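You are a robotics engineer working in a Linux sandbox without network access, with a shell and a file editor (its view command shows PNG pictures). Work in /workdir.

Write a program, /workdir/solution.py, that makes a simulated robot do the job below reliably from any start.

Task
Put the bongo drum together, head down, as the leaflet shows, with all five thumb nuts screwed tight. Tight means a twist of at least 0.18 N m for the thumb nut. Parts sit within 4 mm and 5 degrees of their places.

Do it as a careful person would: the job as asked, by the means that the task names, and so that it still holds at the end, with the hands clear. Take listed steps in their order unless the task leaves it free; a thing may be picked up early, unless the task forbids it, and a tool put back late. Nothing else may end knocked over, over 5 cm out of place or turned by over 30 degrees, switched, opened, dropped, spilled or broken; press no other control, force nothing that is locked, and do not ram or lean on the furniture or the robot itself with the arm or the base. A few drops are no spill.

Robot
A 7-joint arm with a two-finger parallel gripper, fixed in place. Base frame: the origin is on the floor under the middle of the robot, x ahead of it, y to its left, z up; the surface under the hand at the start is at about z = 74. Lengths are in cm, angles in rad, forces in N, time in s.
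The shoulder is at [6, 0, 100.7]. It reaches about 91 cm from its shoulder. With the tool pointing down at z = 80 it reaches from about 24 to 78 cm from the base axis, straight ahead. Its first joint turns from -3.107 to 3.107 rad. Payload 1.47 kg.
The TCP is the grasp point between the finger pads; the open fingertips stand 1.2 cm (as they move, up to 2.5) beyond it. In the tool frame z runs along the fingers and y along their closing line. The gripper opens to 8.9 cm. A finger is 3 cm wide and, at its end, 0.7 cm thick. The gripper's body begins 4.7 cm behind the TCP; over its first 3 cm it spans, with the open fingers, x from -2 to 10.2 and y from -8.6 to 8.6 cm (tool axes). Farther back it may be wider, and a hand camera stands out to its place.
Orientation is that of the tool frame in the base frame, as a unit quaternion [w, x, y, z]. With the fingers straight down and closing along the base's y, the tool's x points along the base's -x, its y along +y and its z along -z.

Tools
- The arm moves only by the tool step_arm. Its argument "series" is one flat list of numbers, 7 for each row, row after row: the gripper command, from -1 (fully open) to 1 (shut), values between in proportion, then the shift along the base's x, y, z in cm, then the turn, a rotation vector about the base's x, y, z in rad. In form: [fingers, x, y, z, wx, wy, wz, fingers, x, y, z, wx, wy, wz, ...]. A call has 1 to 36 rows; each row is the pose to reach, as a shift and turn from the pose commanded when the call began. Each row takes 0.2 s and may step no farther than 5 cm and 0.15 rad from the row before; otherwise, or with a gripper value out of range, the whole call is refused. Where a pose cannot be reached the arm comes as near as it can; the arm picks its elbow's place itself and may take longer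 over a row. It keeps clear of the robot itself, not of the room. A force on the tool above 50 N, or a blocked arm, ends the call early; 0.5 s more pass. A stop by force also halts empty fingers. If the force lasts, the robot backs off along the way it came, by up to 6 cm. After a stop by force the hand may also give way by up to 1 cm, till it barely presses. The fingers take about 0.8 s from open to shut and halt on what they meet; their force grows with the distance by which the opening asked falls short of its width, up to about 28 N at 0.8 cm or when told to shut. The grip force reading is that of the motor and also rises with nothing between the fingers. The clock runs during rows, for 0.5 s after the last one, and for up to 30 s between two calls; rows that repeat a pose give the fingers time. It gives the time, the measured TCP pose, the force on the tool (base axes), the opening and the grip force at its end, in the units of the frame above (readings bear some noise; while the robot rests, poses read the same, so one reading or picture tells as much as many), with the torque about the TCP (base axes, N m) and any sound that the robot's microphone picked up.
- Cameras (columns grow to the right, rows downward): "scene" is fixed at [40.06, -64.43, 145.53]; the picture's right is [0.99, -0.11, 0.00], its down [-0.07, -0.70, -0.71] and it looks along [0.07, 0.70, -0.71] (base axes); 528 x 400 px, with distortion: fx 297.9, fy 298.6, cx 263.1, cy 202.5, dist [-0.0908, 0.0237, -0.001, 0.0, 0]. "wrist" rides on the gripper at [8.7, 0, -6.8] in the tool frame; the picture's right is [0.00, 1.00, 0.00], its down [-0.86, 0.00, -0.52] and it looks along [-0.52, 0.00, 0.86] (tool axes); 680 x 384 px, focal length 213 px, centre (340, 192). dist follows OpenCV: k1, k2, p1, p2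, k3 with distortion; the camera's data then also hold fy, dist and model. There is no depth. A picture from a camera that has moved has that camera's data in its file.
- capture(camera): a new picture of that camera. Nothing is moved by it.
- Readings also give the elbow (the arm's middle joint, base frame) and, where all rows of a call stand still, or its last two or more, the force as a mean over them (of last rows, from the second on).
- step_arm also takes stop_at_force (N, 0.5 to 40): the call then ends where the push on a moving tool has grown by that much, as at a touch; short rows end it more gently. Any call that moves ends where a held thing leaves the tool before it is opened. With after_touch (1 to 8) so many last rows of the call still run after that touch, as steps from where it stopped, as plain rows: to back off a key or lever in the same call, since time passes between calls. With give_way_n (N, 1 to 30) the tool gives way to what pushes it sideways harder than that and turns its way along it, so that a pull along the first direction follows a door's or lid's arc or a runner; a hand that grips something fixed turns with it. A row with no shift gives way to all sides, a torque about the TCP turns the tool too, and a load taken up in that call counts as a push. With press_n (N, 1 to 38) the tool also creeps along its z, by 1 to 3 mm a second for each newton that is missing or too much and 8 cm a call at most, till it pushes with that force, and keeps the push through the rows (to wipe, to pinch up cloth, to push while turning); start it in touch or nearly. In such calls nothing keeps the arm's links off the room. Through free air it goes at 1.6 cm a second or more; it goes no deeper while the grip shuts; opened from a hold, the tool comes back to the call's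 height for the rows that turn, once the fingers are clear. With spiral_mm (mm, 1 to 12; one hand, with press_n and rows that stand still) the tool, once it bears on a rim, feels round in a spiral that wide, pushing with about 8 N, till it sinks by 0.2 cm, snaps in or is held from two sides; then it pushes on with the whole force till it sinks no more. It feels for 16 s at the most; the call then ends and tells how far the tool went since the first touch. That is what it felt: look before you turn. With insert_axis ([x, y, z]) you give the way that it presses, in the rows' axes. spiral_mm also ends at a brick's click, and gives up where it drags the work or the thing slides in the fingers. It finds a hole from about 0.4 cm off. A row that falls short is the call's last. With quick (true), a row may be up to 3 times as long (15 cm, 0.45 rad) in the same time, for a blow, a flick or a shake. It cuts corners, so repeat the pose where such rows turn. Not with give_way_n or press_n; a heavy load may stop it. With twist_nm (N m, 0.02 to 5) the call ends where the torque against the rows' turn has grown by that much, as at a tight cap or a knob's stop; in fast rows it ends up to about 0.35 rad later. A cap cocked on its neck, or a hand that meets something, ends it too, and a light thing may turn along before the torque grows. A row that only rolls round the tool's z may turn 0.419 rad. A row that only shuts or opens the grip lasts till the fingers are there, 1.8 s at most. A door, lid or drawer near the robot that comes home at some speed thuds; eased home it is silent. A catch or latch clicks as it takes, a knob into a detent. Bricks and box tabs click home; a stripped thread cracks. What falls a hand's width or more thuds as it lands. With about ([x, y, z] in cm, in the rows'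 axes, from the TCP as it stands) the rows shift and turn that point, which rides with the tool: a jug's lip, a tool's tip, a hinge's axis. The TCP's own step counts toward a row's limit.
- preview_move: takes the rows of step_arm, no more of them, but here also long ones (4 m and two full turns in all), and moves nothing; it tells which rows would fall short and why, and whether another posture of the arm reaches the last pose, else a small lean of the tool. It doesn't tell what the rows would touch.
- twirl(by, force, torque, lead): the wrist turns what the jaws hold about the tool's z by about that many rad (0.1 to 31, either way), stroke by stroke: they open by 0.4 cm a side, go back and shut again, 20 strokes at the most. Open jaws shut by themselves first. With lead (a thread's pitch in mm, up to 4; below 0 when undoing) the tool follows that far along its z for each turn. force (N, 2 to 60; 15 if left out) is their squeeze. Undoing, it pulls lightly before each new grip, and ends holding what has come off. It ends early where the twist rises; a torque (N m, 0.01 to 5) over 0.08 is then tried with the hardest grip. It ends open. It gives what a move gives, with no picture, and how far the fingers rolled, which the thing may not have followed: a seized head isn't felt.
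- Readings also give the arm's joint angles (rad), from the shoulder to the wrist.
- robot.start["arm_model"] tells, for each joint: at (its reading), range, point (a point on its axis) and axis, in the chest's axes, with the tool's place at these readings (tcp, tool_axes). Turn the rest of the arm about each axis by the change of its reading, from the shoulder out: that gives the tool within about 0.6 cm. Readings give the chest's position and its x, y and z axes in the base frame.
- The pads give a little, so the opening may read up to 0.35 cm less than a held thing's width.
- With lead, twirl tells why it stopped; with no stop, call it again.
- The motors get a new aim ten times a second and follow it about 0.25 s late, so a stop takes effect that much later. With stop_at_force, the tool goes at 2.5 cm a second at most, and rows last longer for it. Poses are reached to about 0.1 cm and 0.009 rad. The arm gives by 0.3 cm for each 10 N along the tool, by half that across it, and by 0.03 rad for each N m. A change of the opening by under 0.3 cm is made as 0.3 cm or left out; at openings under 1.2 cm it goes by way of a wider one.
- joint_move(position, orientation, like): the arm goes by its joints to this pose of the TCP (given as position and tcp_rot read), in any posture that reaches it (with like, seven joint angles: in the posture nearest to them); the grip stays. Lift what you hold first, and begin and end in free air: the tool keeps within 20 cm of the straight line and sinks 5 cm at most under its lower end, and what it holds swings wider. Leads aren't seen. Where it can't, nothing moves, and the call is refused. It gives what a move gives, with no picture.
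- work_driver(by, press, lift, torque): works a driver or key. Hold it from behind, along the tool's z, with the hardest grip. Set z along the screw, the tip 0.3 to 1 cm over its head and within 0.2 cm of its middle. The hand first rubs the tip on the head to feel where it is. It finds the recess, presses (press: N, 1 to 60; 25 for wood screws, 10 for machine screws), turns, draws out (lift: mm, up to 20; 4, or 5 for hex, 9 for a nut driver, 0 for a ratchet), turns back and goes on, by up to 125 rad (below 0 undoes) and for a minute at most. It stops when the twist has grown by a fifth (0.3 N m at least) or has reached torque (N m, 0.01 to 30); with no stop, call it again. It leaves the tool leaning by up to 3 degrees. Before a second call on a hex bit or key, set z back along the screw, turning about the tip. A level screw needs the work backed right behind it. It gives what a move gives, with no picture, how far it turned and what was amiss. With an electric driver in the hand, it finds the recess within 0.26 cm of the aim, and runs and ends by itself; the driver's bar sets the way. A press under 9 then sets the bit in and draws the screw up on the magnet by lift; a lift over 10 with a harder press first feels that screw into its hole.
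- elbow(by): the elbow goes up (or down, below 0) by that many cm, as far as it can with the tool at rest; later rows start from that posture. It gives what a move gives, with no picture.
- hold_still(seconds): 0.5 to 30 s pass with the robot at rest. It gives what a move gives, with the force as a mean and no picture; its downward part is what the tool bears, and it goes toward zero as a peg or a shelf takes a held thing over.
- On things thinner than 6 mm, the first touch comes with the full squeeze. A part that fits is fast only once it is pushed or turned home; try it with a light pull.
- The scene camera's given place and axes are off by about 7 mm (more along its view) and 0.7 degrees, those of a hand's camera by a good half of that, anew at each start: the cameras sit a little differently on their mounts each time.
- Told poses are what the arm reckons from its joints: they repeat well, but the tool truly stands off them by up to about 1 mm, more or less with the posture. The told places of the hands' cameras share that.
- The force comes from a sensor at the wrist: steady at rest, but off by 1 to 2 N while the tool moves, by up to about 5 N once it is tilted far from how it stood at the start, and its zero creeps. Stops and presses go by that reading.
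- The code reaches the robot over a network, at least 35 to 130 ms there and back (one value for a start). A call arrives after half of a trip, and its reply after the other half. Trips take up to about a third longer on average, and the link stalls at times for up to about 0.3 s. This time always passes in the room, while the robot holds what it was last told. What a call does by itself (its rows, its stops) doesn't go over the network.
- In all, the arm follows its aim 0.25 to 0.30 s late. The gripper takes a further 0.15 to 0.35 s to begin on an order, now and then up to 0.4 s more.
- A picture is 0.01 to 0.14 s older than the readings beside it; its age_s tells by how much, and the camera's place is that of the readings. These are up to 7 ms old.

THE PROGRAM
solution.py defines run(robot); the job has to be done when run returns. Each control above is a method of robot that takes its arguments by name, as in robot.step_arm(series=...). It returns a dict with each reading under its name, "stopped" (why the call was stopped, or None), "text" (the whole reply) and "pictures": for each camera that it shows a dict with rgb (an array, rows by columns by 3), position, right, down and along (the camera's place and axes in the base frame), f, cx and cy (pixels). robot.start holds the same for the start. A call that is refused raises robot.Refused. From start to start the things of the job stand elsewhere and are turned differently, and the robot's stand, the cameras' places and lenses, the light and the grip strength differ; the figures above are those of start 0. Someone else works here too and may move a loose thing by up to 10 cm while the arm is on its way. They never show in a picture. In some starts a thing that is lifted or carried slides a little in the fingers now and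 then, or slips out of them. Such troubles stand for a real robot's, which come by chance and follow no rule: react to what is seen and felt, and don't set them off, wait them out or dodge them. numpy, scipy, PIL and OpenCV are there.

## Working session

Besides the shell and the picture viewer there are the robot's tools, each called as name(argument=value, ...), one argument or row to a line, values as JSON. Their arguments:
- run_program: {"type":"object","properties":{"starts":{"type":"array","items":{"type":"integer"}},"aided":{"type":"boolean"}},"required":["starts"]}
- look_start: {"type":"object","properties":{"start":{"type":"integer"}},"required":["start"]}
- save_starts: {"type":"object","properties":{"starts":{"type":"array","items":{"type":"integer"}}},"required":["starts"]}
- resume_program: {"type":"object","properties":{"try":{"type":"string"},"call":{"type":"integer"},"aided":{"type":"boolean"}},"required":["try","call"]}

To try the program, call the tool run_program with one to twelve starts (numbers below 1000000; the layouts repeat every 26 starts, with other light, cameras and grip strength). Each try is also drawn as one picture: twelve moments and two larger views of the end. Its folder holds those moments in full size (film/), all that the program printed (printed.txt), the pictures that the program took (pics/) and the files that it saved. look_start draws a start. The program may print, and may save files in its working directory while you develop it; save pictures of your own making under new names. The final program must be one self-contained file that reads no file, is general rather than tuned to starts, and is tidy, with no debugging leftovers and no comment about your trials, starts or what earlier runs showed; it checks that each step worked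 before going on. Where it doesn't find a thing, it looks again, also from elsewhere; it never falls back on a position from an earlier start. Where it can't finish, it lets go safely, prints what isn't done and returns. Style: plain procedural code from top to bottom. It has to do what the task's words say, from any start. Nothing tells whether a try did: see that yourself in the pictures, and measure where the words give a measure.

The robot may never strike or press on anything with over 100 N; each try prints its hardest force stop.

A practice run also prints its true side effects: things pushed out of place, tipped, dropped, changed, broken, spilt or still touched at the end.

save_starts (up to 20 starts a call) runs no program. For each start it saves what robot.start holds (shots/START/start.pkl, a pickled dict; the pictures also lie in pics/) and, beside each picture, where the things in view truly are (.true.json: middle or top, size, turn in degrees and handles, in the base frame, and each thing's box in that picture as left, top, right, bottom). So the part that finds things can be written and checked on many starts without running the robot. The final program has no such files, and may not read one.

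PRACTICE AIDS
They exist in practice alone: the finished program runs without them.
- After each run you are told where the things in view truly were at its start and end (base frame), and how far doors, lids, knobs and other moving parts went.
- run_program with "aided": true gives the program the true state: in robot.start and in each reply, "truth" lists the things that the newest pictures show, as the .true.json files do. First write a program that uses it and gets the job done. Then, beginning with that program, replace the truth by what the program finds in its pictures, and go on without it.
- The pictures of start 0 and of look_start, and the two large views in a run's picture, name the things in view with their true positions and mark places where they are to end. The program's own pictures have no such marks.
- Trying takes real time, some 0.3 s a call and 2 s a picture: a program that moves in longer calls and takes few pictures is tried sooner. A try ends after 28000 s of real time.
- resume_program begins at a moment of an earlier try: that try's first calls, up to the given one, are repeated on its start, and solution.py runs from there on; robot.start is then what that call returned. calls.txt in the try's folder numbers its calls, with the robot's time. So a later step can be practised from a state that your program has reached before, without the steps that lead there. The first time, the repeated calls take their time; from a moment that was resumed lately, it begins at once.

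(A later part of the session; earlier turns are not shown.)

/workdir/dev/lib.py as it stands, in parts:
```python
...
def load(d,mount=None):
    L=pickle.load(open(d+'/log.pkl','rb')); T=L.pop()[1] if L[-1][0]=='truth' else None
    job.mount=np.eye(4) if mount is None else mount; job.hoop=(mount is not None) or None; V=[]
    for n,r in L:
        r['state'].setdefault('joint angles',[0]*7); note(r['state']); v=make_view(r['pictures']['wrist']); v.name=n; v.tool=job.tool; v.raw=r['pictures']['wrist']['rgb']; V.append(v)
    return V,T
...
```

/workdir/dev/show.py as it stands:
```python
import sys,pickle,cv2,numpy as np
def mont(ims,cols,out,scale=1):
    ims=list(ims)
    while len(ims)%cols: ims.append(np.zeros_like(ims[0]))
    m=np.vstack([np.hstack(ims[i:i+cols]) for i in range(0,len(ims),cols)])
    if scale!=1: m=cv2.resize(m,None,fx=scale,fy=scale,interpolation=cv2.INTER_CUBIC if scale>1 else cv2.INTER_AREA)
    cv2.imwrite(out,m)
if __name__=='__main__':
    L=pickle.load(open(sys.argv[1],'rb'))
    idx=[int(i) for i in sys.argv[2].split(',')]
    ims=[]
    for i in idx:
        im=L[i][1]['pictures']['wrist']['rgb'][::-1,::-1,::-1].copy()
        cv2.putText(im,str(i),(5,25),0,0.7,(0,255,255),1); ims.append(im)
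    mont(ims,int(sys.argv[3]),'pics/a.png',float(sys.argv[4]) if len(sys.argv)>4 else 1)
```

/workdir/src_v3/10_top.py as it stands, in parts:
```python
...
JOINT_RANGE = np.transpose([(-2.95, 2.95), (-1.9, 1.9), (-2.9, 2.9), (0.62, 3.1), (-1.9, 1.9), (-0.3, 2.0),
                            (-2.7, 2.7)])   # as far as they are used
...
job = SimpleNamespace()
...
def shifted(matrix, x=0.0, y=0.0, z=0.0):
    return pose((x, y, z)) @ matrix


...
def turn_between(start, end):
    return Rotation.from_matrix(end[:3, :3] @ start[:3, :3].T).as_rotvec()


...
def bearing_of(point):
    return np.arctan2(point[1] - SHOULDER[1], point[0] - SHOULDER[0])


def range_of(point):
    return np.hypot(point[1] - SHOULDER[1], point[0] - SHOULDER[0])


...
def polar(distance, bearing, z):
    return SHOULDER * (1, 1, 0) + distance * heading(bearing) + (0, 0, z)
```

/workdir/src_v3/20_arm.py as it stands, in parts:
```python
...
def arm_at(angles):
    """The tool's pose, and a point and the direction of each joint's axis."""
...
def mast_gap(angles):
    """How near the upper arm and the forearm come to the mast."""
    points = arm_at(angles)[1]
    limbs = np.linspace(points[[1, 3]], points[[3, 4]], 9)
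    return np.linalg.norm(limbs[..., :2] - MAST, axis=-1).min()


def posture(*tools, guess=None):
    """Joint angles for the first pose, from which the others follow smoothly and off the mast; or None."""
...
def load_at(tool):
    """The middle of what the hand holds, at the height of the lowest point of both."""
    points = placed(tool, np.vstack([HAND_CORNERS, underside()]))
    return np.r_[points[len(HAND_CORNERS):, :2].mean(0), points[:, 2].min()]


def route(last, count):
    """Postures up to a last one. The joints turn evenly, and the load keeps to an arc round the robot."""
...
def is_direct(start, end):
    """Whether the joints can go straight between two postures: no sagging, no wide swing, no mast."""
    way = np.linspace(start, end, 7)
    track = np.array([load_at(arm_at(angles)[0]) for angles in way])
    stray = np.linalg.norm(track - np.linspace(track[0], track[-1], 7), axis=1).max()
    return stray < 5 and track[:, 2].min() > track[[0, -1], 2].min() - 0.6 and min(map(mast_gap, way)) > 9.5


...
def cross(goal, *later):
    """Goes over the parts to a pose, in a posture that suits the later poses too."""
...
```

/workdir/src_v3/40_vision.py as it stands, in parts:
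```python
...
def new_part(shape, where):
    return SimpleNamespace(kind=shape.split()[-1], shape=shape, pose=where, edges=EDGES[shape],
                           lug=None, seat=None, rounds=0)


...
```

```bash
cd /workdir && grep -n "cross>travel\|REFUSED" runs/019_start*/out.txt | awk -F: '{print $1}' | uniq -c; grep "cross>travel\|REFUSED" runs/019_start7/out.txt | awk '{print $1}' | tr '\n' ' '; echo; dev/lg 019_start7 505 535 190 | grep -v "PIC\|fit" | cut -c1-190;  dev/lg 019_start7 604 625 190 | grep -v "PIC" | cut -c1-190
```

```text
     96 runs/019_start10/out.txt
     64 runs/019_start13/out.txt
     16 runs/019_start2/out.txt
     40 runs/019_start24/out.txt
    128 runs/019_start3/out.txt
      8 runs/019_start4/out.txt
     64 runs/019_start5/out.txt
    192 runs/019_start7/out.txt
     24 runs/019_start8/out.txt
300 301 302 303 304 305 306 307 319 320 321 322 323 324 325 326 328 329 330 331 332 333 334 335 337 338 339 340 341 342 343 344 347 348 349 350 351 352 353 354 363 364 365 366 367 368 369 370 382 383 384 385 386 387 388 389 391 392 393 394 395 396 397 398 400 401 402 403 404 405 406 407 474 475 476 477 478 479 480 481 483 484 485 486 487 488 489 490 492 493 494 495 496 497 498 499 502 503 504 505 506 507 508 509 518 519 520 521 522 523 524 525 532 533 534 535 536 537 538 539 548 549 550 551 552 553 554 555 557 558 559 560 561 562 563 564 571 572 573 574 575 576 577 578 580 581 582 583 584 585 586 587 589 590 591 592 593 594 595 596 598 599 600 601 602 603 604 605 607 608 609 610 611 612 613 614 616 617 618 619 620 621 622 623 625 626 627 628 629 630 631 632 
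505 close_on>cross>travel>move t 1463.8 [2.79, 38.88, 95.96] F [0.0, -0.2, 0.1] w 4.39 q [0.83, -0.02, 0.74, 2.05, 0.14, 1.41, -1.6] 
506 close_on>cross>travel>move t 1465.1 [2.14, 37.18, 95.96] F [0.0, -0.2, -0.1] w 4.39 q [0.82, -0.13, 0.73, 2.14, 0.23, 1.38, -1.42] 
507 close_on>cross>travel>move t 1466.4 [1.31, 36.01, 96.08] F [0.0, -0.5, 0.0] w 4.39 q [0.82, -0.28, 0.72, 2.25, 0.33, 1.32, -1.24] 
508 close_on>cross>travel>move t 1467.8 [0.35, 35.72, 96.14] F [0.2, -0.4, -0.1] w 4.39 q [0.83, -0.44, 0.74, 2.35, 0.43, 1.23, -1.03] 
509 close_on>cross>travel>move t 1469.2 [0.07, 31.21, 96.17] F [0.1, -0.3, 0.0] w 4.39 q [0.92, -0.8, 0.68, 2.59, 0.58, 1.19, -0.82] 
510 >take>close_on>travel>move <8N> t 1476.2 [0.08, 31.16, 80.92] F [0.1, -0.3, 0.0] w 4.39 q [0.85, -0.41, 1.01, 2.82, 0.72, 0.57, -0.84] 
512 g>fetch>take>close_on>move t 1477.4 [0.09, 31.15, 79.89] F [0.1, -0.3, -0.2] w 4.39 q [0.84, -0.36, 1.04, 2.83, 0.73, 0.5, -0.84] 
513 ke>close_on>feel_down>move <4.0N> t 1479.7 [0.05, 31.15, 76.8] F [0.1, -0.3, -0.1] w 4.39 q [0.67, -0.16, 1.2, 2.84, 0.58, 0.31, -0.74] 
514 >take>close_on>set_fingers t 1481.7 [0.06, 31.17, 76.81] F [-0.2, -0.6, 1.2] w 2.6 q [0.67, -0.16, 1.2, 2.84, 0.58, 0.31, -0.74] 
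515 _nut>bring>fetch>take>move t 1483.1 [0.02, 31.16, 80.84] F [0.0, -0.3, -0.7] w 2.6 q [0.84, -0.41, 1.03, 2.81, 0.73, 0.58, -0.85] 
517 >set_down>carry>go_up>move t 1485.4 [0.07, 31.16, 96.15] F [-0.1, -0.3, -0.5] w 2.6 q [0.92, -0.79, 0.69, 2.58, 0.56, 1.2, -0.81] 
518 wn>carry>cross>travel>move t 1486.7 [2.09, 36.23, 96.29] F [0.0, -0.3, -0.6] w 2.6 q [0.82, -0.44, 0.78, 2.34, 0.29, 1.19, -0.55] 
519 wn>carry>cross>travel>move t 1487.9 [4.99, 36.76, 96.45] F [0.2, -0.3, -0.6] w 2.6 q [0.71, -0.3, 0.86, 2.22, 0.13, 1.3, -0.42] 
520 wn>carry>cross>travel>move t 1489.5 [10.21, 33.41, 89.31] F [-5.2, -0.1, 4.5] w 2.6 q [0.65, -0.25, 0.83, 2.41, 0.07, 1.12, -0.44] 
521 wn>carry>cross>travel>move t 1491.2 [11.77, 40.14, 96.26] F [0.0, -0.2, -0.7] w 2.6 q [0.61, 0.04, 0.88, 2.0, -0.12, 1.41, -0.27] 
522 wn>carry>cross>travel>move t 1492.4 [15.49, 41.39, 96.44] F [-0.1, -0.1, -0.4] w 2.6 q [0.58, 0.08, 0.84, 1.95, -0.14, 1.39, -0.28] 
523 wn>carry>cross>travel>move t 1493.6 [19.54, 42.1, 96.31] F [0.0, -0.3, -0.5] w 2.6 q [0.52, 0.08, 0.79, 1.96, -0.12, 1.31, -0.34] 
524 wn>carry>cross>travel>move t 1495.7 [23.78, 42.38, 96.2] F [-0.1, -0.2, -0.5] w 2.6 q [0.45, 0.03, 0.74, 2.02, -0.04, 1.16, -0.41] 
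525 wn>carry>cross>travel>move t 1496.9 [28.26, 41.94, 96.17] F [0.0, -0.2, -0.6] w 2.6 q [0.39, -0.04, 0.67, 2.12, 0.09, 0.98, -0.5] 
526 fetch>set_down>travel>move <5N> t 1504.7 [28.26, 41.83, 80.82] F [0.0, -0.2, -0.5] w 2.6 q [0.47, 0.27, 0.6, 2.29, -0.22, 0.56, -0.29] 
527 ch>set_down>feel_down>move <3.0N> t 1507.4 [28.25, 41.96, 76.83] F [-0.3, -0.4, 1.3] w 2.6 q [0.52, 0.38, 0.52, 2.3, -0.32, 0.44, -0.21] stopped in row 11: TOUCH 
528 et_down>let_go>set_fingers t 1508.7 [28.25, 41.97, 76.83] F [0.1, -0.1, 0.0] w 3.91 q [0.52, 0.38, 0.52, 2.3, -0.32, 0.44, -0.2] 
529 g>fetch>set_down>rise>move t 1509.9 [28.28, 41.97, 80.82] F [0.2, -0.1, -0.3] w 3.91 q [0.46, 0.27, 0.6, 2.3, -0.21, 0.54, -0.28] 
530 h>set_down>rise>go_up>move t 1511.5 [28.26, 41.94, 96.05] F [0.0, -0.2, -0.2] w 3.91 q [0.38, -0.05, 0.68, 2.13, 0.09, 0.96, -0.49] 
531 >take>close_on>set_fingers t 1512.6 [28.26, 41.94, 96.04] F [0.2, -0.2, -0.2] w 4.39 q [0.38, -0.05, 0.68, 2.13, 0.09, 0.96, -0.49] 
532 close_on>cross>travel>move t 1513.7 [28.31, 42.13, 96.0] F [0.2, -0.3, 0.0] w 4.39 q [0.39, 0.02, 0.69, 2.05, 0.01, 1.05, -0.44] 
533 close_on>cross>travel>move t 1514.8 [28.35, 42.16, 96.0] F [0.0, 0.0, -0.2] w 4.39 q [0.4, 0.07, 0.69, 1.99, -0.03, 1.12, -0.41] 
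534 close_on>cross>travel>move t 1515.8 [28.33, 42.18, 96.1] F [0.0, -0.1, -0.2] w 4.39 q [0.41, 0.1, 0.7, 1.95, -0.07, 1.18, -0.38] 
535 close_on>cross>travel>move t 1516.9 [28.35, 42.21, 95.97] F [0.0, -0.2, -0.2] w 4.39 q [0.42, 0.12, 0.7, 1.93, -0.09, 1.2, -0.38] 
604 ws_round>cross>travel>move t 1612.7 [28.37, 42.01, 96.01] F [-0.1, 0.2, -0.1] w 3.89 q [0.3, 0.09, 0.81, 1.98, -0.08, 1.14, -2.56] 
605 ws_round>cross>travel>move t 1613.9 [28.16, 41.94, 95.97] F [0.1, 0.1, 0.1] w 3.89 q [0.28, 0.04, 0.81, 2.03, -0.03, 1.08, -2.79] 
607 ws_round>cross>travel>move t 1615.1 [25.54, 43.08, 96.07] F [-0.1, 0.0, 0.0] w 3.89 q [0.33, 0.08, 0.84, 1.99, -0.07, 1.15, -2.72] 
608 ws_round>cross>travel>move t 1616.2 [22.73, 43.84, 95.99] F [-0.2, -0.2, 0.0] w 3.89 q [0.37, 0.11, 0.87, 1.96, -0.09, 1.2, -2.68] 
609 ws_round>cross>travel>move t 1617.2 [20.07, 44.43, 96.02] F [0.0, 0.0, 0.0] w 3.89 q [0.41, 0.12, 0.9, 1.95, -0.11, 1.23, -2.63] 
610 ws_round>cross>travel>move t 1618.2 [17.25, 44.97, 96.04] F [-0.1, -0.1, 0.0] w 3.89 q [0.44, 0.11, 0.92, 1.96, -0.1, 1.22, -2.62] 
611 ws_round>cross>travel>move t 1619.3 [14.4, 45.17, 95.94] F [0.0, -0.1, -0.1] w 3.89 q [0.47, 0.1, 0.95, 1.98, -0.08, 1.22, -2.59] 
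612 ws_round>cross>travel>move t 1620.3 [11.73, 45.11, 96.03] F [-0.1, -0.1, 0.1] w 3.89 q [0.48, 0.04, 0.98, 2.02, -0.04, 1.19, -2.6] 
613 ws_round>cross>travel>move t 1621.3 [8.97, 44.98, 95.95] F [0.0, -0.1, 0.2] w 3.89 q [0.5, -0.03, 1.0, 2.07, 0.03, 1.14, -2.62] 
614 ws_round>cross>travel>move t 1622.4 [6.18, 44.59, 96.05] F [0.0, 0.0, -0.1] w 3.89 q [0.53, -0.13, 1.0, 2.14, 0.13, 1.08, -2.64] 
616 ws_round>cross>travel>move t 1624.0 [6.27, 44.06, 94.15] F [-0.2, -0.1, 0.0] w 3.89 q [0.51, -0.06, 1.04, 2.14, 0.06, 1.09, -2.33] 
617 ws_round>cross>travel>move t 1625.4 [6.15, 44.86, 96.06] F [-0.1, 0.0, -0.2] w 3.89 q [0.52, 0.04, 1.07, 2.02, -0.05, 1.21, -1.98] 
618 ws_round>cross>travel>move t 1626.6 [6.13, 44.93, 95.92] F [-0.3, 0.1, 0.1] w 3.89 q [0.54, 0.07, 1.06, 2.0, -0.07, 1.23, -1.71] 
619 ws_round>cross>travel>move t 1627.8 [6.22, 44.95, 96.06] F [-0.2, 0.1, 0.0] w 3.89 q [0.56, 0.08, 1.04, 1.99, -0.08, 1.24, -1.45] 
620 ws_round>cross>travel>move t 1629.3 [6.25, 44.91, 96.02] F [-0.2, -0.1, 0.2] w 3.89 q [0.56, 0.07, 1.02, 2.0, -0.06, 1.23, -1.21] 
621 ws_round>cross>travel>move t 1630.7 [6.18, 44.8, 95.99] F [-0.2, -0.1, 0.1] w 3.89 q [0.57, 0.02, 1.01, 2.03, -0.03, 1.2, -0.97] 
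622 ws_round>cross>travel>move t 1632.2 [6.19, 44.7, 95.96] F [-0.1, 0.1, 0.0] w 3.89 q [0.56, -0.04, 1.0, 2.08, 0.03, 1.15, -0.74] 
623 ws_round>cross>travel>move t 1633.7 [6.21, 44.59, 96.04] F [-0.1, 0.0, 0.0] w 3.89 q [0.47, -0.14, 1.05, 2.14, 0.15, 1.08, -0.56] 
625 ws_round>cross>travel>move t 1635.3 [6.31, 44.07, 94.25] F [-0.2, 0.0, 0.2] w 3.89 q [0.43, -0.06, 1.12, 2.13, 0.06, 1.09, -0.24] 
```

```bash
cd /workdir && dev/lg 019_start7 288 308 190 | grep -v "PIC\|fit" | cut -c1-190; echo; dev/lg 019_start7 465 482 190 | grep -v "PIC\|fit" | cut -c1-190; cat dev/t9.py
```

```text
288 joint ws_round>cross>move_joints t 510.6 [6.37, 45.34, 95.99] F [0.3, 0.1, 0.0] w 3.2 q [-0.01, 0.47, 1.74, 2.09, -0.51, 1.18, -2.16] 
290 >take>close_on>set_fingers t 516.5 [6.37, 45.33, 95.98] F [0.3, 0.1, 0.0] w 4.39 q [-0.01, 0.47, 1.74, 2.09, -0.51, 1.18, -2.15] 
291 joint close_on>cross>move_joints t 521.4 [21.29, 33.01, 96.07] F [0.2, 0.4, -0.1] w 4.39 q [-1.02, 0.56, 2.29, 2.39, -0.45, 1.18, 1.4] 
292 >take>close_on>travel>move <8N> t 528.4 [21.26, 33.06, 80.74] F [0.4, 0.1, 0.0] w 4.39 q [-0.7, 0.16, 1.81, 2.61, -0.27, 0.59, 1.22] 
294 g>fetch>take>close_on>move t 529.8 [21.24, 33.02, 79.69] F [0.2, 0.2, 0.0] w 4.39 q [-0.6, 0.09, 1.72, 2.63, -0.17, 0.53, 1.15] 
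295 ke>close_on>feel_down>move <4.0N> t 531.8 [21.25, 33.04, 76.77] F [0.2, 0.1, 0.0] w 4.39 q [-0.81, -0.22, 2.02, 2.62, 0.44, 0.47, 0.7] 
296 >take>close_on>set_fingers t 533.2 [21.26, 33.05, 76.77] F [0.1, 0.1, 0.1] w 2.71 q [-0.81, -0.22, 2.02, 2.62, 0.44, 0.47, 0.7] 
297 _nut>bring>fetch>take>move t 534.7 [21.24, 33.03, 80.73] F [0.1, 0.3, -1.0] w 2.71 q [-0.14, -0.16, 1.32, 2.62, 0.29, 0.59, 0.8] 
299 nut>bring>carry>go_up>move t 536.9 [21.29, 33.03, 96.18] F [0.2, 0.2, -0.6] w 2.71 q [0.16, -0.56, 0.85, 2.39, 0.44, 1.18, 0.64] 
300 ng>carry>cross>travel>move t 538.3 [20.94, 35.29, 96.25] F [0.2, 0.2, -0.7] w 2.71 q [0.13, -0.4, 0.95, 2.26, 0.31, 1.22, 0.56] 
301 ng>carry>cross>travel>move t 539.5 [20.63, 37.43, 96.27] F [0.5, 0.6, -0.5] w 2.71 q [0.1, -0.23, 1.06, 2.14, 0.14, 1.25, 0.5] 
302 ng>carry>cross>travel>move t 540.7 [20.04, 39.35, 96.4] F [0.3, 0.2, -0.7] w 2.71 q [0.1, -0.08, 1.12, 2.06, 0.01, 1.28, 0.41] 
303 ng>carry>cross>travel>move t 542.0 [19.43, 41.5, 96.28] F [0.2, 0.1, -0.6] w 2.71 q [0.16, 0.1, 1.17, 1.97, -0.16, 1.32, 0.34] 
304 ng>carry>cross>travel>move t 543.2 [18.69, 43.31, 96.3] F [0.4, 0.2, -0.5] w 2.71 q [0.15, 0.19, 1.24, 1.94, -0.24, 1.31, 0.21] 
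305 ng>carry>cross>travel>move t 544.4 [18.0, 45.2, 96.24] F [0.2, 0.2, -0.4] w 2.71 q [0.18, 0.25, 1.26, 1.92, -0.29, 1.28, 0.05] 
306 ng>carry>cross>travel>move t 545.7 [17.04, 46.97, 96.22] F [0.3, 0.3, -0.7] w 2.71 q [0.17, 0.29, 1.3, 1.92, -0.32, 1.22, -0.11] 
307 ng>carry>cross>travel>move t 546.9 [16.12, 48.57, 96.03] F [0.3, 0.2, -0.7] w 2.71 q [0.11, 0.31, 1.36, 1.96, -0.32, 1.11, -0.28] 

465 >lower_onto>feel_down>move <4.0N> t 1253.6 [6.66, 54.99, 93.39] F [0.3, -0.9, 0.2] w 2.55 q [0.62, 0.47, 1.08, 1.82, -0.43, 1.07, -0.2] stopped in row 4: TOUCH 
elbow: [15.9, 12.91, 125.59]
joints allow a turn about the tool's z of: [3.491, -3.142]
the tool went since the first touch: [0.06, -0.12, -1.11]
chest position: [0.0, -0.01, 100.72]
chest axes: [[1.0, 0.0, 0.0], [0.0, 1.0, 0.0], [0.0, 0.0, 1.0]]
stopped in row 2: it sank and bears again, or is held from two sides {'the tool went since the first touch': [0.06, -0.12, -1.11]}
467 >lower_onto>feel_down>move <5.0N> t 1257.7 [6.72, 54.87, 92.28] F [1.0, -1.7, 3.9] w 2.55 q [0.63, 0.47, 1.06, 1.84, -0.44, 1.04, -0.2] 
471 ut>screw_tight>set_fingers t 1420.7 [6.51, 54.97, 91.37] F [0.1, -0.1, -0.3] w 4.39 q [0.89, 0.35, 0.74, 1.87, -0.25, 0.96, -0.15] 
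472 drum>views_round>rise>move t 1422.0 [6.49, 55.02, 95.44] F [0.0, -0.4, -0.4] w 4.39 q [0.88, 0.3, 0.76, 1.8, -0.21, 1.06, -0.18] 
473 iews_round>rise>go_up>move t 1423.0 [6.51, 55.02, 95.92] F [0.2, -0.3, -0.2] w 4.39 q [0.88, 0.3, 0.76, 1.8, -0.2, 1.07, -0.18] 
474 ws_round>cross>travel>move t 1424.3 [6.49, 53.75, 95.93] F [0.0, -0.2, -0.2] w 4.39 q [0.89, 0.27, 0.73, 1.81, -0.16, 1.1, 0.04] 
475 ws_round>cross>travel>move t 1425.5 [6.58, 52.51, 95.92] F [0.2, 0.0, -0.1] w 4.39 q [0.9, 0.24, 0.7, 1.83, -0.12, 1.13, 0.26] 
476 ws_round>cross>travel>move t 1426.7 [6.54, 51.24, 95.93] F [0.0, -0.3, -0.2] w 4.39 q [0.92, 0.2, 0.68, 1.86, -0.09, 1.14, 0.48] 
477 ws_round>cross>travel>move t 1427.9 [6.51, 49.94, 95.95] F [0.1, -0.1, 0.0] w 4.39 q [0.92, 0.16, 0.66, 1.9, -0.06, 1.15, 0.7] 
478 ws_round>cross>travel>move t 1429.2 [6.51, 48.72, 95.94] F [0.1, -0.2, -0.1] w 4.39 q [0.92, 0.12, 0.64, 1.95, -0.03, 1.14, 0.93] 
479 ws_round>cross>travel>move t 1430.4 [6.47, 47.27, 96.0] F [0.0, -0.3, 0.0] w 4.39 q [0.92, 0.04, 0.63, 2.01, 0.01, 1.12, 1.14] 
480 ws_round>cross>travel>move t 1431.6 [6.46, 46.0, 96.0] F [0.2, -0.1, 0.0] w 4.39 q [0.92, -0.01, 0.63, 2.07, 0.03, 1.1, 1.37] 
481 ws_round>cross>travel>move t 1432.9 [6.26, 44.54, 96.01] F [0.3, -0.3, -0.2] w 4.39 q [0.91, -0.09, 0.64, 2.14, 0.06, 1.08, 1.6] 
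# the whole job on a kinematic mock of the robot, with true places and no vision
from lib import *
from lay import things
import lib,os
def setup(s):
    job.robot=SimpleNamespace(start=pickle.load(open(f'shots/{s}/start.pkl','rb'))); P=[]
    for kind in NAME:
        for t in things(s):
            if t['name']==NAME[kind]:
                a=np.radians(t['yaw']+90); off={'hoop':.85,'ring':1.03}.get(kind,0)
                P.append(new_part(kind,pose((*(t['centre'][:2]-off*heading(a)[:2]),BENCH),(0,0,a))))
    job.hoop=P[0]; job.loose=P[1:]; job.fitted=[]
    taken=np.vstack([footprint(p.kind,p.pose) for p in P]); grid = np.array(list(product(*map(np.arange, taken.min(0)[:2], taken.max(0)[:2], (3, 3)), [BENCH])))
    job.area=ConvexHull(taken[:,:2]).equations
    job.places=[(p.kind,p.pose) for p in job.loose]+[("spacer", pose(spot)) for spot in grid[beyond_job(grid) < -3]]; job.area=ConvexHull(np.vstack([taken,SHOULDER])[:,:2]).equations; job.doubtful=job.hoop.pose[:3,3]
class Mock:
    class Refused(Exception): pass
    def __init__(s,start): s.start=start; s.q=np.array(start['joint angles']); s.T=arm_at(s.q)[0]; s.w=8.9; s.n=0; s.nj=0; s.notes=[]; s.target=None
    def reply(s,**k):
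        x,y,z,w=Rotation.from_matrix(s.T[:3,:3]).as_quat(); s.n+=1
        return {'position':s.T[:3,3].tolist(),'tcp_rot':[w,x,y,z],'joint angles':s.q,'gripper_width':s.w,'stopped':None,**k}
    def step_arm(s,series,**k):
        r=np.reshape(series,(-1,7)); T=s.T.copy(); T[:3,3]+=r[-1,1:4]; T[:3,:3]=pose(turn=r[-1,4:])[:3,:3]@T[:3,:3]
        w=8.9*(1-r[-1,0])/2; s.w=w if w>0.01 else (job.held.width if job.held else GRIPS[s.target][2])
        if job.held and k.get('stop_at_force') and job.held is not job.hoop:
            f=BENCH+({**SEAT,'nut':THREAD_TOP}[job.held.kind] if np.linalg.norm((T@job.hold-job.hoop.pose)[:2,3])<11 else 0)
            T[2,3]+=max(f-(T@job.hold)[2,3],0)
        if np.linalg.norm((T-s.T)[:2,3])>6 and job.held is not job.hoop and T[2,3]>85 and abs((T-s.T)[2,3])<5: s.notes.append('STEP r%.0f b%.0f>r%.0f b%.0f'%(range_of(s.T[:3,3]),np.degrees(bearing_of(s.T[:3,3])),range_of(T[:3,3]),np.degrees(bearing_of(T[:3,3]))))
        sw=(arm_at(s.q)[1][3]-SHOULDER)@heading(bearing_of(s.T[:3,3])-np.pi/2)/min((84-range_of(s.T[:3,3]))/36,1); q=solve_arm(T,sw,s.q)
        if q is None: s.notes.append('unreach r%.0f z%.0f'%(range_of(T[:3,3]),T[2,3]))
        else:
            s.q=q
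            if mast_gap(q)<10.5: s.notes.append('mast %.1f'%mast_gap(q))
        s.T=T; return s.reply()
    def joint_move(s,position,orientation,like):
        if not is_direct(s.q,np.array(like)): s.notes.append('indirect r%.0f b%.0f>r%.0f b%.0f'%(range_of(s.T[:3,3]),np.degrees(bearing_of(s.T[:3,3])),range_of(position),np.degrees(bearing_of(position))))
        w,x,y,z=orientation; s.T=pose(position,Rotation.from_quat([x,y,z,w]).as_rotvec()); s.q=np.array(like); s.nj+=1; return s.reply()
    def twirl(s,**k): s.w=3.9; return s.reply(stopped='torque',**{'fingers rolled':0.1})
if __name__=='__main__':
  G=lib.__dict__; pg=plan_grip
  def plan_grip2(p):
      g,a=pg(p); job.robot.target=p.kind; lean=np.arcsin(g[2,0]); hand=np.vstack([block_points(b,.5) for b in hand_blocks(GRIPS[p.kind][4])+list(CAMERA_BODY)])
      gap=clearance(placed(g,hand),everything(but=p))
      if abs(lean)>.15 or gap<1: job.robot.notes.append(f'{p.kind[:2]}:r{range_of(p.pose[:3,3]):.0f},l{lean:.1f},g{gap:.1f}')
      return g,a
  pp=plan_putting
  def pp2(where,obs,*a,**k):
      r=pp(where,obs,*a,**k)
      if r and job.held.kind in('head','ring') and 'G' in os.environ:
          hand=np.vstack([block_points(b,.3) for b in hand_blocks(GRIPS[job.held.kind][2]+1.2)+list(CAMERA_BODY)]); job.robot.notes.append('put %s g%.2f'%(job.held.kind,clearance(placed(r[0],hand),obs)))
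      return r
  G['plan_putting']=pp2
  def md():
      return views_round(job.hoop.pose[:3,3],3)
  G.update(look=lambda:None,confirm=lambda p:None,check_hold=lambda:None,fit_drum=lambda *a,**k:1,agreement=lambda *a:(1,100),review=lambda *a:None,measure_drum=md,renew_loose=lambda v:None,plan_grip=plan_grip2)
  for s in map(int,sys.argv[1:]):
    t0=time.time(); setup(s); R=Mock(job.robot.start); h0=job.hoop.pose
    def sv():
        sweep(46, range(-100, 101, 25), 1); sweep(54, range(90, -61, -25), -1); setup(s); job.robot=R
        if bearing_of(job.hoop.pose[:3,3])>1: swing_elbow_out(); sweep(54,(120,100),-1)
        views_round(job.hoop.pose[:3,3],4)
        if 'B' in os.environ: bench_views(46); bench_views(58); bench_views(34)
    G['survey']=sv; run(R)
    print(s,'calls',R.n,'joint',R.nj,'pull %.1f'%np.linalg.norm((job.hoop.pose-h0)[:3,3]),' '.join(R.notes),'%.0fs'%(time.time()-t0),flush=True)
```

```bash
cd /workdir && cat > dev/t39.py <<'E'
# all crossings of real runs: start angles, goal, held
from lib import *
import re
def crossings(d):
    out=[]; L=pickle.load(open(d+'/log.pkl','rb')); prev=None; grp=None; eo=False
    for l in open(d+'/out.txt'):
        m=re.match(r'(\d+) (\w+) (\S+)',l)
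        if not m: continue
        q=re.search(r' q (\[[^]]*\])',l); q=np.array(eval(q.group(1))) if q else None
        isx='cross>' in m.group(3) and q is not None
        if isx:
            if grp is None: grp=dict(run=d[5:],n=int(m.group(1)),q0=prev,where=m.group(3),eo=eo,fb=False)
            grp['q1']=q; grp['fb']|='travel' in m.group(3); grp['slip']='held th' in l
        elif grp:
            e=[e for e in L if e['n']<grp['n']]; grp['held']=e[-1]['held'] if e and 'carry' in grp['where'] else None
            if grp['q0'] is not None and not grp['slip']: out.append(grp)
            grp=None
        if 'elbow_out>move_j' in m.group(3): eo=True
        if q is not None: prev=q
    return out
if __name__=='__main__':
    C=[c for d in sorted(glob.glob('runs/019_*')) for c in crossings(d)]
    pickle.dump(C,open('dev/cross.pkl','wb')); print(len(C),sum(c['fb'] for c in C),sum(c['eo'] for c in C))
E
python dev/t39.py; nproc
cat > dev/t40.py <<'E'
from lib import *
import lib
from multiprocessing import Pool
C=pickle.load(open('dev/cross.pkl','rb'))
job.robot=SimpleNamespace(start=pickle.load(open('shots/0/start.pkl','rb')))
def prep(c):
    job.elbow_out=c['eo']; job.angles=c['q0']; job.tool=arm_at(c['q0'])[0]; job.held=None
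    if c['held']: job.held=new_part(c['held'][0],np.eye(4)); job.hold=c['held'][1]
    goal=arm_at(c['q1'])[0]
    return goal,(posture(goal) if c['fb'] else c['q1'])
def why(a,b):
    way=np.linspace(a,b,7); track=np.array([load_at(arm_at(x)[0]) for x in way])
    return 'stray %.1f sag %.1f mast %.1f'%(np.linalg.norm(track-np.linspace(track[0],track[-1],7),axis=1).max(),track[[0,-1],2].min()-track[:,2].min(),min(map(mast_gap,way)))
if __name__=='__main__':
  for c in [c for c in C if c['fb']][::6]:
    goal,last=prep(c); print(c['run'],c['n'],c['where'],c['held'] and c['held'][0],c['q0'],last, 'mast0 %.1f'%mast_gap(c['q0']))
    P=route(last,6)
    for a,b in zip([job.angles]+P,P):
        if not is_direct(a,b): print('    ',b,why(a,b),load_at(arm_at(b)[0]))
E
python dev/t40.py
```

```text
1840 79 975
2
019_start10 70 ng>carry>cross>travel>move head [ 0.87 -0.53  0.76  2.43  0.48  1.03 -0.61] [-0.262  0.434  1.621  2.052 -0.554  1.05   0.661] mast0 6.9
     [ 2.887 -0.473 -1.068  2.2   -0.462  1.231  0.252] stray 8.9 sag 0.0 mast 6.9 [-5.214 38.954 93.255]
     [ 0.493 -0.209  1.047  2.304  0.135  1.037 -0.186] stray 7.7 sag 0.0 mast 11.1 [-0.956 38.834 85.488]
     [ 0.125  0.488  1.627  1.887 -0.527  1.46   0.415] stray 4.9 sag 0.7 mast 11.2 [ 2.416 45.25  93.134]
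019_start10 440 ws_round>cross>travel>move None [ 1.2   0.53  0.12  1.34 -0.05  1.26  2.05] [ 0.283  0.473  1.265  1.809 -0.474  1.222  1.984] mast0 19.1
     [ 0.734  0.642  0.808  1.349 -0.416  1.36   2.213] stray 1.7 sag 1.6 mast 19.1 [22.083 58.466 93.685]
019_start13 385 ws_round>cross>travel>move None [ 1.38  0.44  0.32  1.51 -0.14  1.23  1.94] [ 0.606  0.512  1.058  1.65  -0.475  1.254  1.954] mast0 16.4
     [ 0.933  0.59   0.908  1.487 -0.462  1.326  2.101] stray 1.3 sag 1.2 mast 16.4 [ 4.132 58.25  93.169]
019_start13 500 ws_round>cross>travel>move None [ 1.32  0.3   0.16  1.68 -0.05  1.16  1.68] [ 0.601  0.507  1.066  1.662 -0.466  1.246 -0.144] mast0 17.6
     [ 0.65   0.536  1.039  1.612 -0.48   1.301  1.604] stray 2.7 sag 2.5 mast 17.6 [12.223 55.499 93.658]
019_start24 347 ws_round>cross>travel>move None [ 1.56  0.63  0.18  1.19 -0.11  1.31  1.95] [ 0.708  0.501  1.099  1.7   -0.474  1.237  1.959] mast0 14.5
     [ 1.181  0.707  0.754  1.226 -0.444  1.385  2.1  ] stray 1.2 sag 1.1 mast 14.5 [ 0.141 62.753 93.589]
019_start3 414 close_on>cross>travel>move None [ 0.57  0.26  0.94  1.86 -0.23  1.14 -2.38] [-0.946  0.675  2.531  2.545 -0.393  1.192 -0.35 ] mast0 20.9
     [ 0.203  0.484  1.404  1.875 -0.414  1.292 -1.934] stray 1.2 sag 1.1 mast 20.9 [12.453 47.771 93.455]
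019_start3 499 ng>carry>cross>travel>move nut [ 0.02 -0.57  0.67  2.46  0.37  1.16 -0.82] [-0.383  0.449  1.795  2.121 -0.481  1.164 -0.048] mast0 11.6
     [ 2.084 -0.481 -1.027  2.239 -0.446  1.366 -0.05 ] stray 6.9 sag 0.0 mast 11.6 [29.455 27.393 93.519]
     [-0.328  0.485  1.623  1.965 -0.49   1.557 -0.031] stray 6.9 sag 4.8 mast 19.1 [26.634 33.704 93.386]
019_start3 602 ws_round>cross>travel>move None [ 0.98  0.15  0.47  1.9  -0.08  1.11 -0.39] [ 0.256  0.467  1.359  1.869 -0.49   1.214 -2.193] mast0 18.6
     [ 0.317  0.488  1.319  1.823 -0.506  1.276 -0.44 ] stray 3.1 sag 2.9 mast 18.6 [13.509 50.262 93.438]
019_start5 399 ws_round>cross>travel>move None [ 0.94  0.16  0.52  1.9  -0.1   1.11  1.81] [ 0.227  0.48   1.197  1.771 -0.463  1.223  1.97 ] mast0 18.8
     [ 0.303  0.487  1.301  1.823 -0.509  1.26   2.078] stray 2.8 sag 2.6 mast 18.8 [15.057 50.389 93.192]
019_start7 328 ws_round>cross>travel>move None [ 0.87 -0.06  0.69  2.11  0.04  1.08  1.61] [-0.018  0.449  1.736  2.097 -0.479  1.171 -0.078] mast0 14.3
     [ 0.149  0.465  1.618  2.001 -0.492  1.29   1.679] stray 4.7 sag 4.3 mast 14.3 [ 6.027 45.262 93.549]
019_start7 400 ws_round>cross>travel>move None [ 0.8  -0.06  0.76  2.12  0.05  1.07 -0.48] [-0.018  0.451  1.747  2.086 -0.489  1.186 -2.17 ] mast0 14.2
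     [ 0.145  0.463  1.616  2.01  -0.485  1.277 -0.413] stray 4.4 sag 4.0 mast 14.2 [ 5.912 45.193 93.246]
019_start7 532 close_on>cross>travel>move None [ 0.38 -0.05  0.68  2.13  0.09  0.96 -0.49] [-0.353  0.461  1.599  2.016 -0.498  1.188 -0.049] mast0 19.6
     [-0.347  0.459  1.595  2.013 -0.481  1.172 -0.066] stray 4.9 sag 4.5 mast 19.6 [28.222 42.193 93.476]
019_start7 598 ws_round>cross>travel>move None [ 0.37  0.03  0.72  2.04 -0.02  1.08 -1.22] [-0.336  0.462  1.591  2.006 -0.499  1.188 -2.437] mast0 20.8
     [-0.235  0.479  1.518  1.948 -0.505  1.269 -1.119] stray 3.6 sag 3.3 mast 20.8 [28.18  41.883 93.368]
019_start8 495 ws_round>cross>travel>move None [ 1.12  0.43  0.49  1.55 -0.22  1.22 -0.31] [ 0.799  0.561  0.936  1.524 -0.462  1.296 -2.251] mast0 18.8
     [ 0.815  0.573  0.93   1.517 -0.476  1.305 -0.507] stray 0.8 sag 0.7 mast 18.8 [ 9.628 58.068 93.418]
```

```bash
cd /workdir && cat > dev/t41.py <<'E'
from t40 import *
def settle(tool,angles):
    for _ in range(20):
        now, points, axes = arm_at(angles)
        miss = np.r_[tool[:3, 3] - now[:3, 3], 30 * turn_between(now, tool)]
        if np.linalg.norm(miss) < 0.1: return angles
        slopes = np.vstack([np.cross(axes, now[:3, 3] - points).T, 30 * axes.T, 0.3 * np.eye(7)])
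        step = np.linalg.lstsq(slopes, np.r_[miss, np.zeros(7)], rcond=None)[0]
        angles = np.clip(angles + step / max(1, np.abs(step).max() / 0.4), *JOINT_RANGE)
def route2(last,count):
    start, end = (np.array([range_of(point), bearing_of(point), point[2]])
                  for point in (load_at(arm_at(angles)[0]) for angles in (job.angles, last)))
    postures = []
    for share in np.arange(1, count) / count:
        guess = job.angles + share * (last - job.angles)
        tool, (distance, bearing, z) = arm_at(guess)[0], start + share * (end - start)
        angles = settle(shifted(tool, *polar(max(distance, 36), bearing, z) - load_at(tool)), guess)
        postures.append(guess if angles is None else angles)
    return postures + [last]
def one(c):
    goal,last=prep(c); res=[]
    if last is None: return None
    for R in (route,route2):
        for n in (1,2,3,4,6,9):
            P=R(last,n)
            if all(map(is_direct,[job.angles]+P,P)): break
        else: n=0
        res.append(n)
        if n==1: return [1,1]
    if not res[1]:
        print(c['run'],c['n'],c['where'],c['held'] and c['held'][0],c['q0'],last, 'mast0 %.1f'%mast_gap(c['q0']),res)
        for a,b in zip([job.angles]+P,P):
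            if not is_direct(a,b): print('    ',b,why(a,b),load_at(arm_at(b)[0]))
    return res
if __name__=='__main__':
    from collections import Counter
    with Pool(2) as p: R=p.map(one,C,20)
    print(Counter(tuple(r) if r else None for r in R))
E
time python dev/t41.py
```

```text
019_start3 430 ng>carry>cross>travel>move nut [ 0.61 -0.75  0.74  2.53  0.5   1.26 -1.17] [ 0.577  0.47   1.234  1.806 -0.467  1.197 -0.079] mast0 8.4 [0, 0]
     [ 0.524 -0.479  0.889  2.329  0.339  1.227 -0.981] stray 0.2 sag 0.1 mast 8.0 [ 8.374 35.922 93.146]
     [ 0.558 -0.4    0.902  2.28   0.243  1.259 -0.879] stray 0.0 sag 0.0 mast 8.8 [ 7.821 35.96  93.132]
     [ 0.547 -0.231  0.973  2.171  0.102  1.269 -0.732] stray 0.1 sag 0.0 mast 9.2 [ 7.355 38.398 93.122]
019_start7 502 close_on>cross>travel>move None [ 0.82 -0.09  0.72  2.14  0.08  1.07 -2.61] [-0.749  0.733  2.567  2.608 -0.4    1.097  0.03 ] mast0 14.0 [0, 0]
     [ 0.193  0.354  1.522  1.979 -0.22   1.42  -1.609] stray 0.9 sag 0.8 mast 16.5 [ 3.641 40.411 93.531]
019_start7 518 wn>carry>cross>travel>move nut [ 0.92 -0.79  0.69  2.58  0.56  1.2  -0.81] [-0.492  0.444  1.705  2.1   -0.463  1.065 -0.084] mast0 6.4 [0, 0]
     [ 0.681 -0.526  0.896  2.343  0.39   1.218 -0.636] stray 0.2 sag 0.1 mast 5.7 [ 1.934 35.771 93.312]
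     [ 0.542 -0.42   0.993  2.244  0.269  1.296 -0.544] stray 0.1 sag 0.1 mast 6.1 [ 4.596 35.975 93.287]
     [ 0.388 -0.282  1.114  2.144  0.145  1.349 -0.456] stray 0.1 sag 0.1 mast 7.4 [ 7.288 36.91  93.289]
019_start7 557 wn>carry>cross>travel>move nut [ 0.88 -0.47  0.77  2.38  0.36  1.13 -0.76] [-0.384  0.456  1.629  2.036 -0.499  1.157 -0.055] mast0 7.1 [0, 0]
     [ 0.729 -0.351  0.873  2.265  0.246  1.193 -0.658] stray 0.1 sag 0.1 mast 7.1 [ 2.301 38.017 93.349]
     [ 0.58  -0.222  0.982  2.161  0.13   1.246 -0.561] stray 0.1 sag 0.1 mast 8.3 [ 5.029 39.408 93.307]
019_start10 70 ng>carry>cross>travel>move head [ 0.87 -0.53  0.76  2.43  0.48  1.03 -0.61] [-0.262  0.434  1.621  2.052 -0.554  1.05   0.661] mast0 6.9 [0, 0]
     [ 0.729 -0.41   0.857  2.284  0.338  1.12  -0.439] stray 0.1 sag 0.0 mast 6.9 [-6.265 37.787 93.276]
     [ 0.593 -0.283  0.962  2.15   0.204  1.2   -0.281] stray 0.1 sag 0.1 mast 7.6 [-4.107 40.096 93.251]
     [ 0.464 -0.147  1.076  2.036  0.071  1.264 -0.128] stray 0.2 sag 0.1 mast 9.3 [-1.703 42.298 93.271]
019_start5 96 ng>carry>cross>travel>move head [ 1.04 -0.52  0.68  2.45  0.42  1.01 -0.5 ] [-0.118  0.477  1.67   2.005 -0.607  1.328  2.44 ] mast0 6.6 [0, 0]
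     [ 0.896 -0.418  0.751  2.301  0.283  1.156 -0.188] stray 0.2 sag 0.0 mast 6.6 [-8.114 37.214 93.376]
     [ 0.762 -0.32   0.836  2.164  0.172  1.288  0.108] stray 0.2 sag 0.0 mast 7.6 [-5.253 39.921 93.401]
     [ 0.619 -0.229  0.945  2.048  0.08   1.394  0.395] stray 0.2 sag 0.1 mast 8.7 [-1.996 42.384 93.386]
Counter({(1, 1): 1608, (2, 2): 109, (0, 2): 35, (0, 3): 26, (3, 3): 13, (2, 3): 10, (3, 2): 8, (0, 4): 7, (0, 0): 6, (2, 4): 4, (0, 6): 3, (4, 3): 2, (4, 2): 2, (4, 4): 2, (6, 6): 1, (2, 6): 1, (6, 3): 1, (9, 2): 1, (6, 4): 1})
real	0m8.431s
user	0m16.366s
sys	0m0.083s
```

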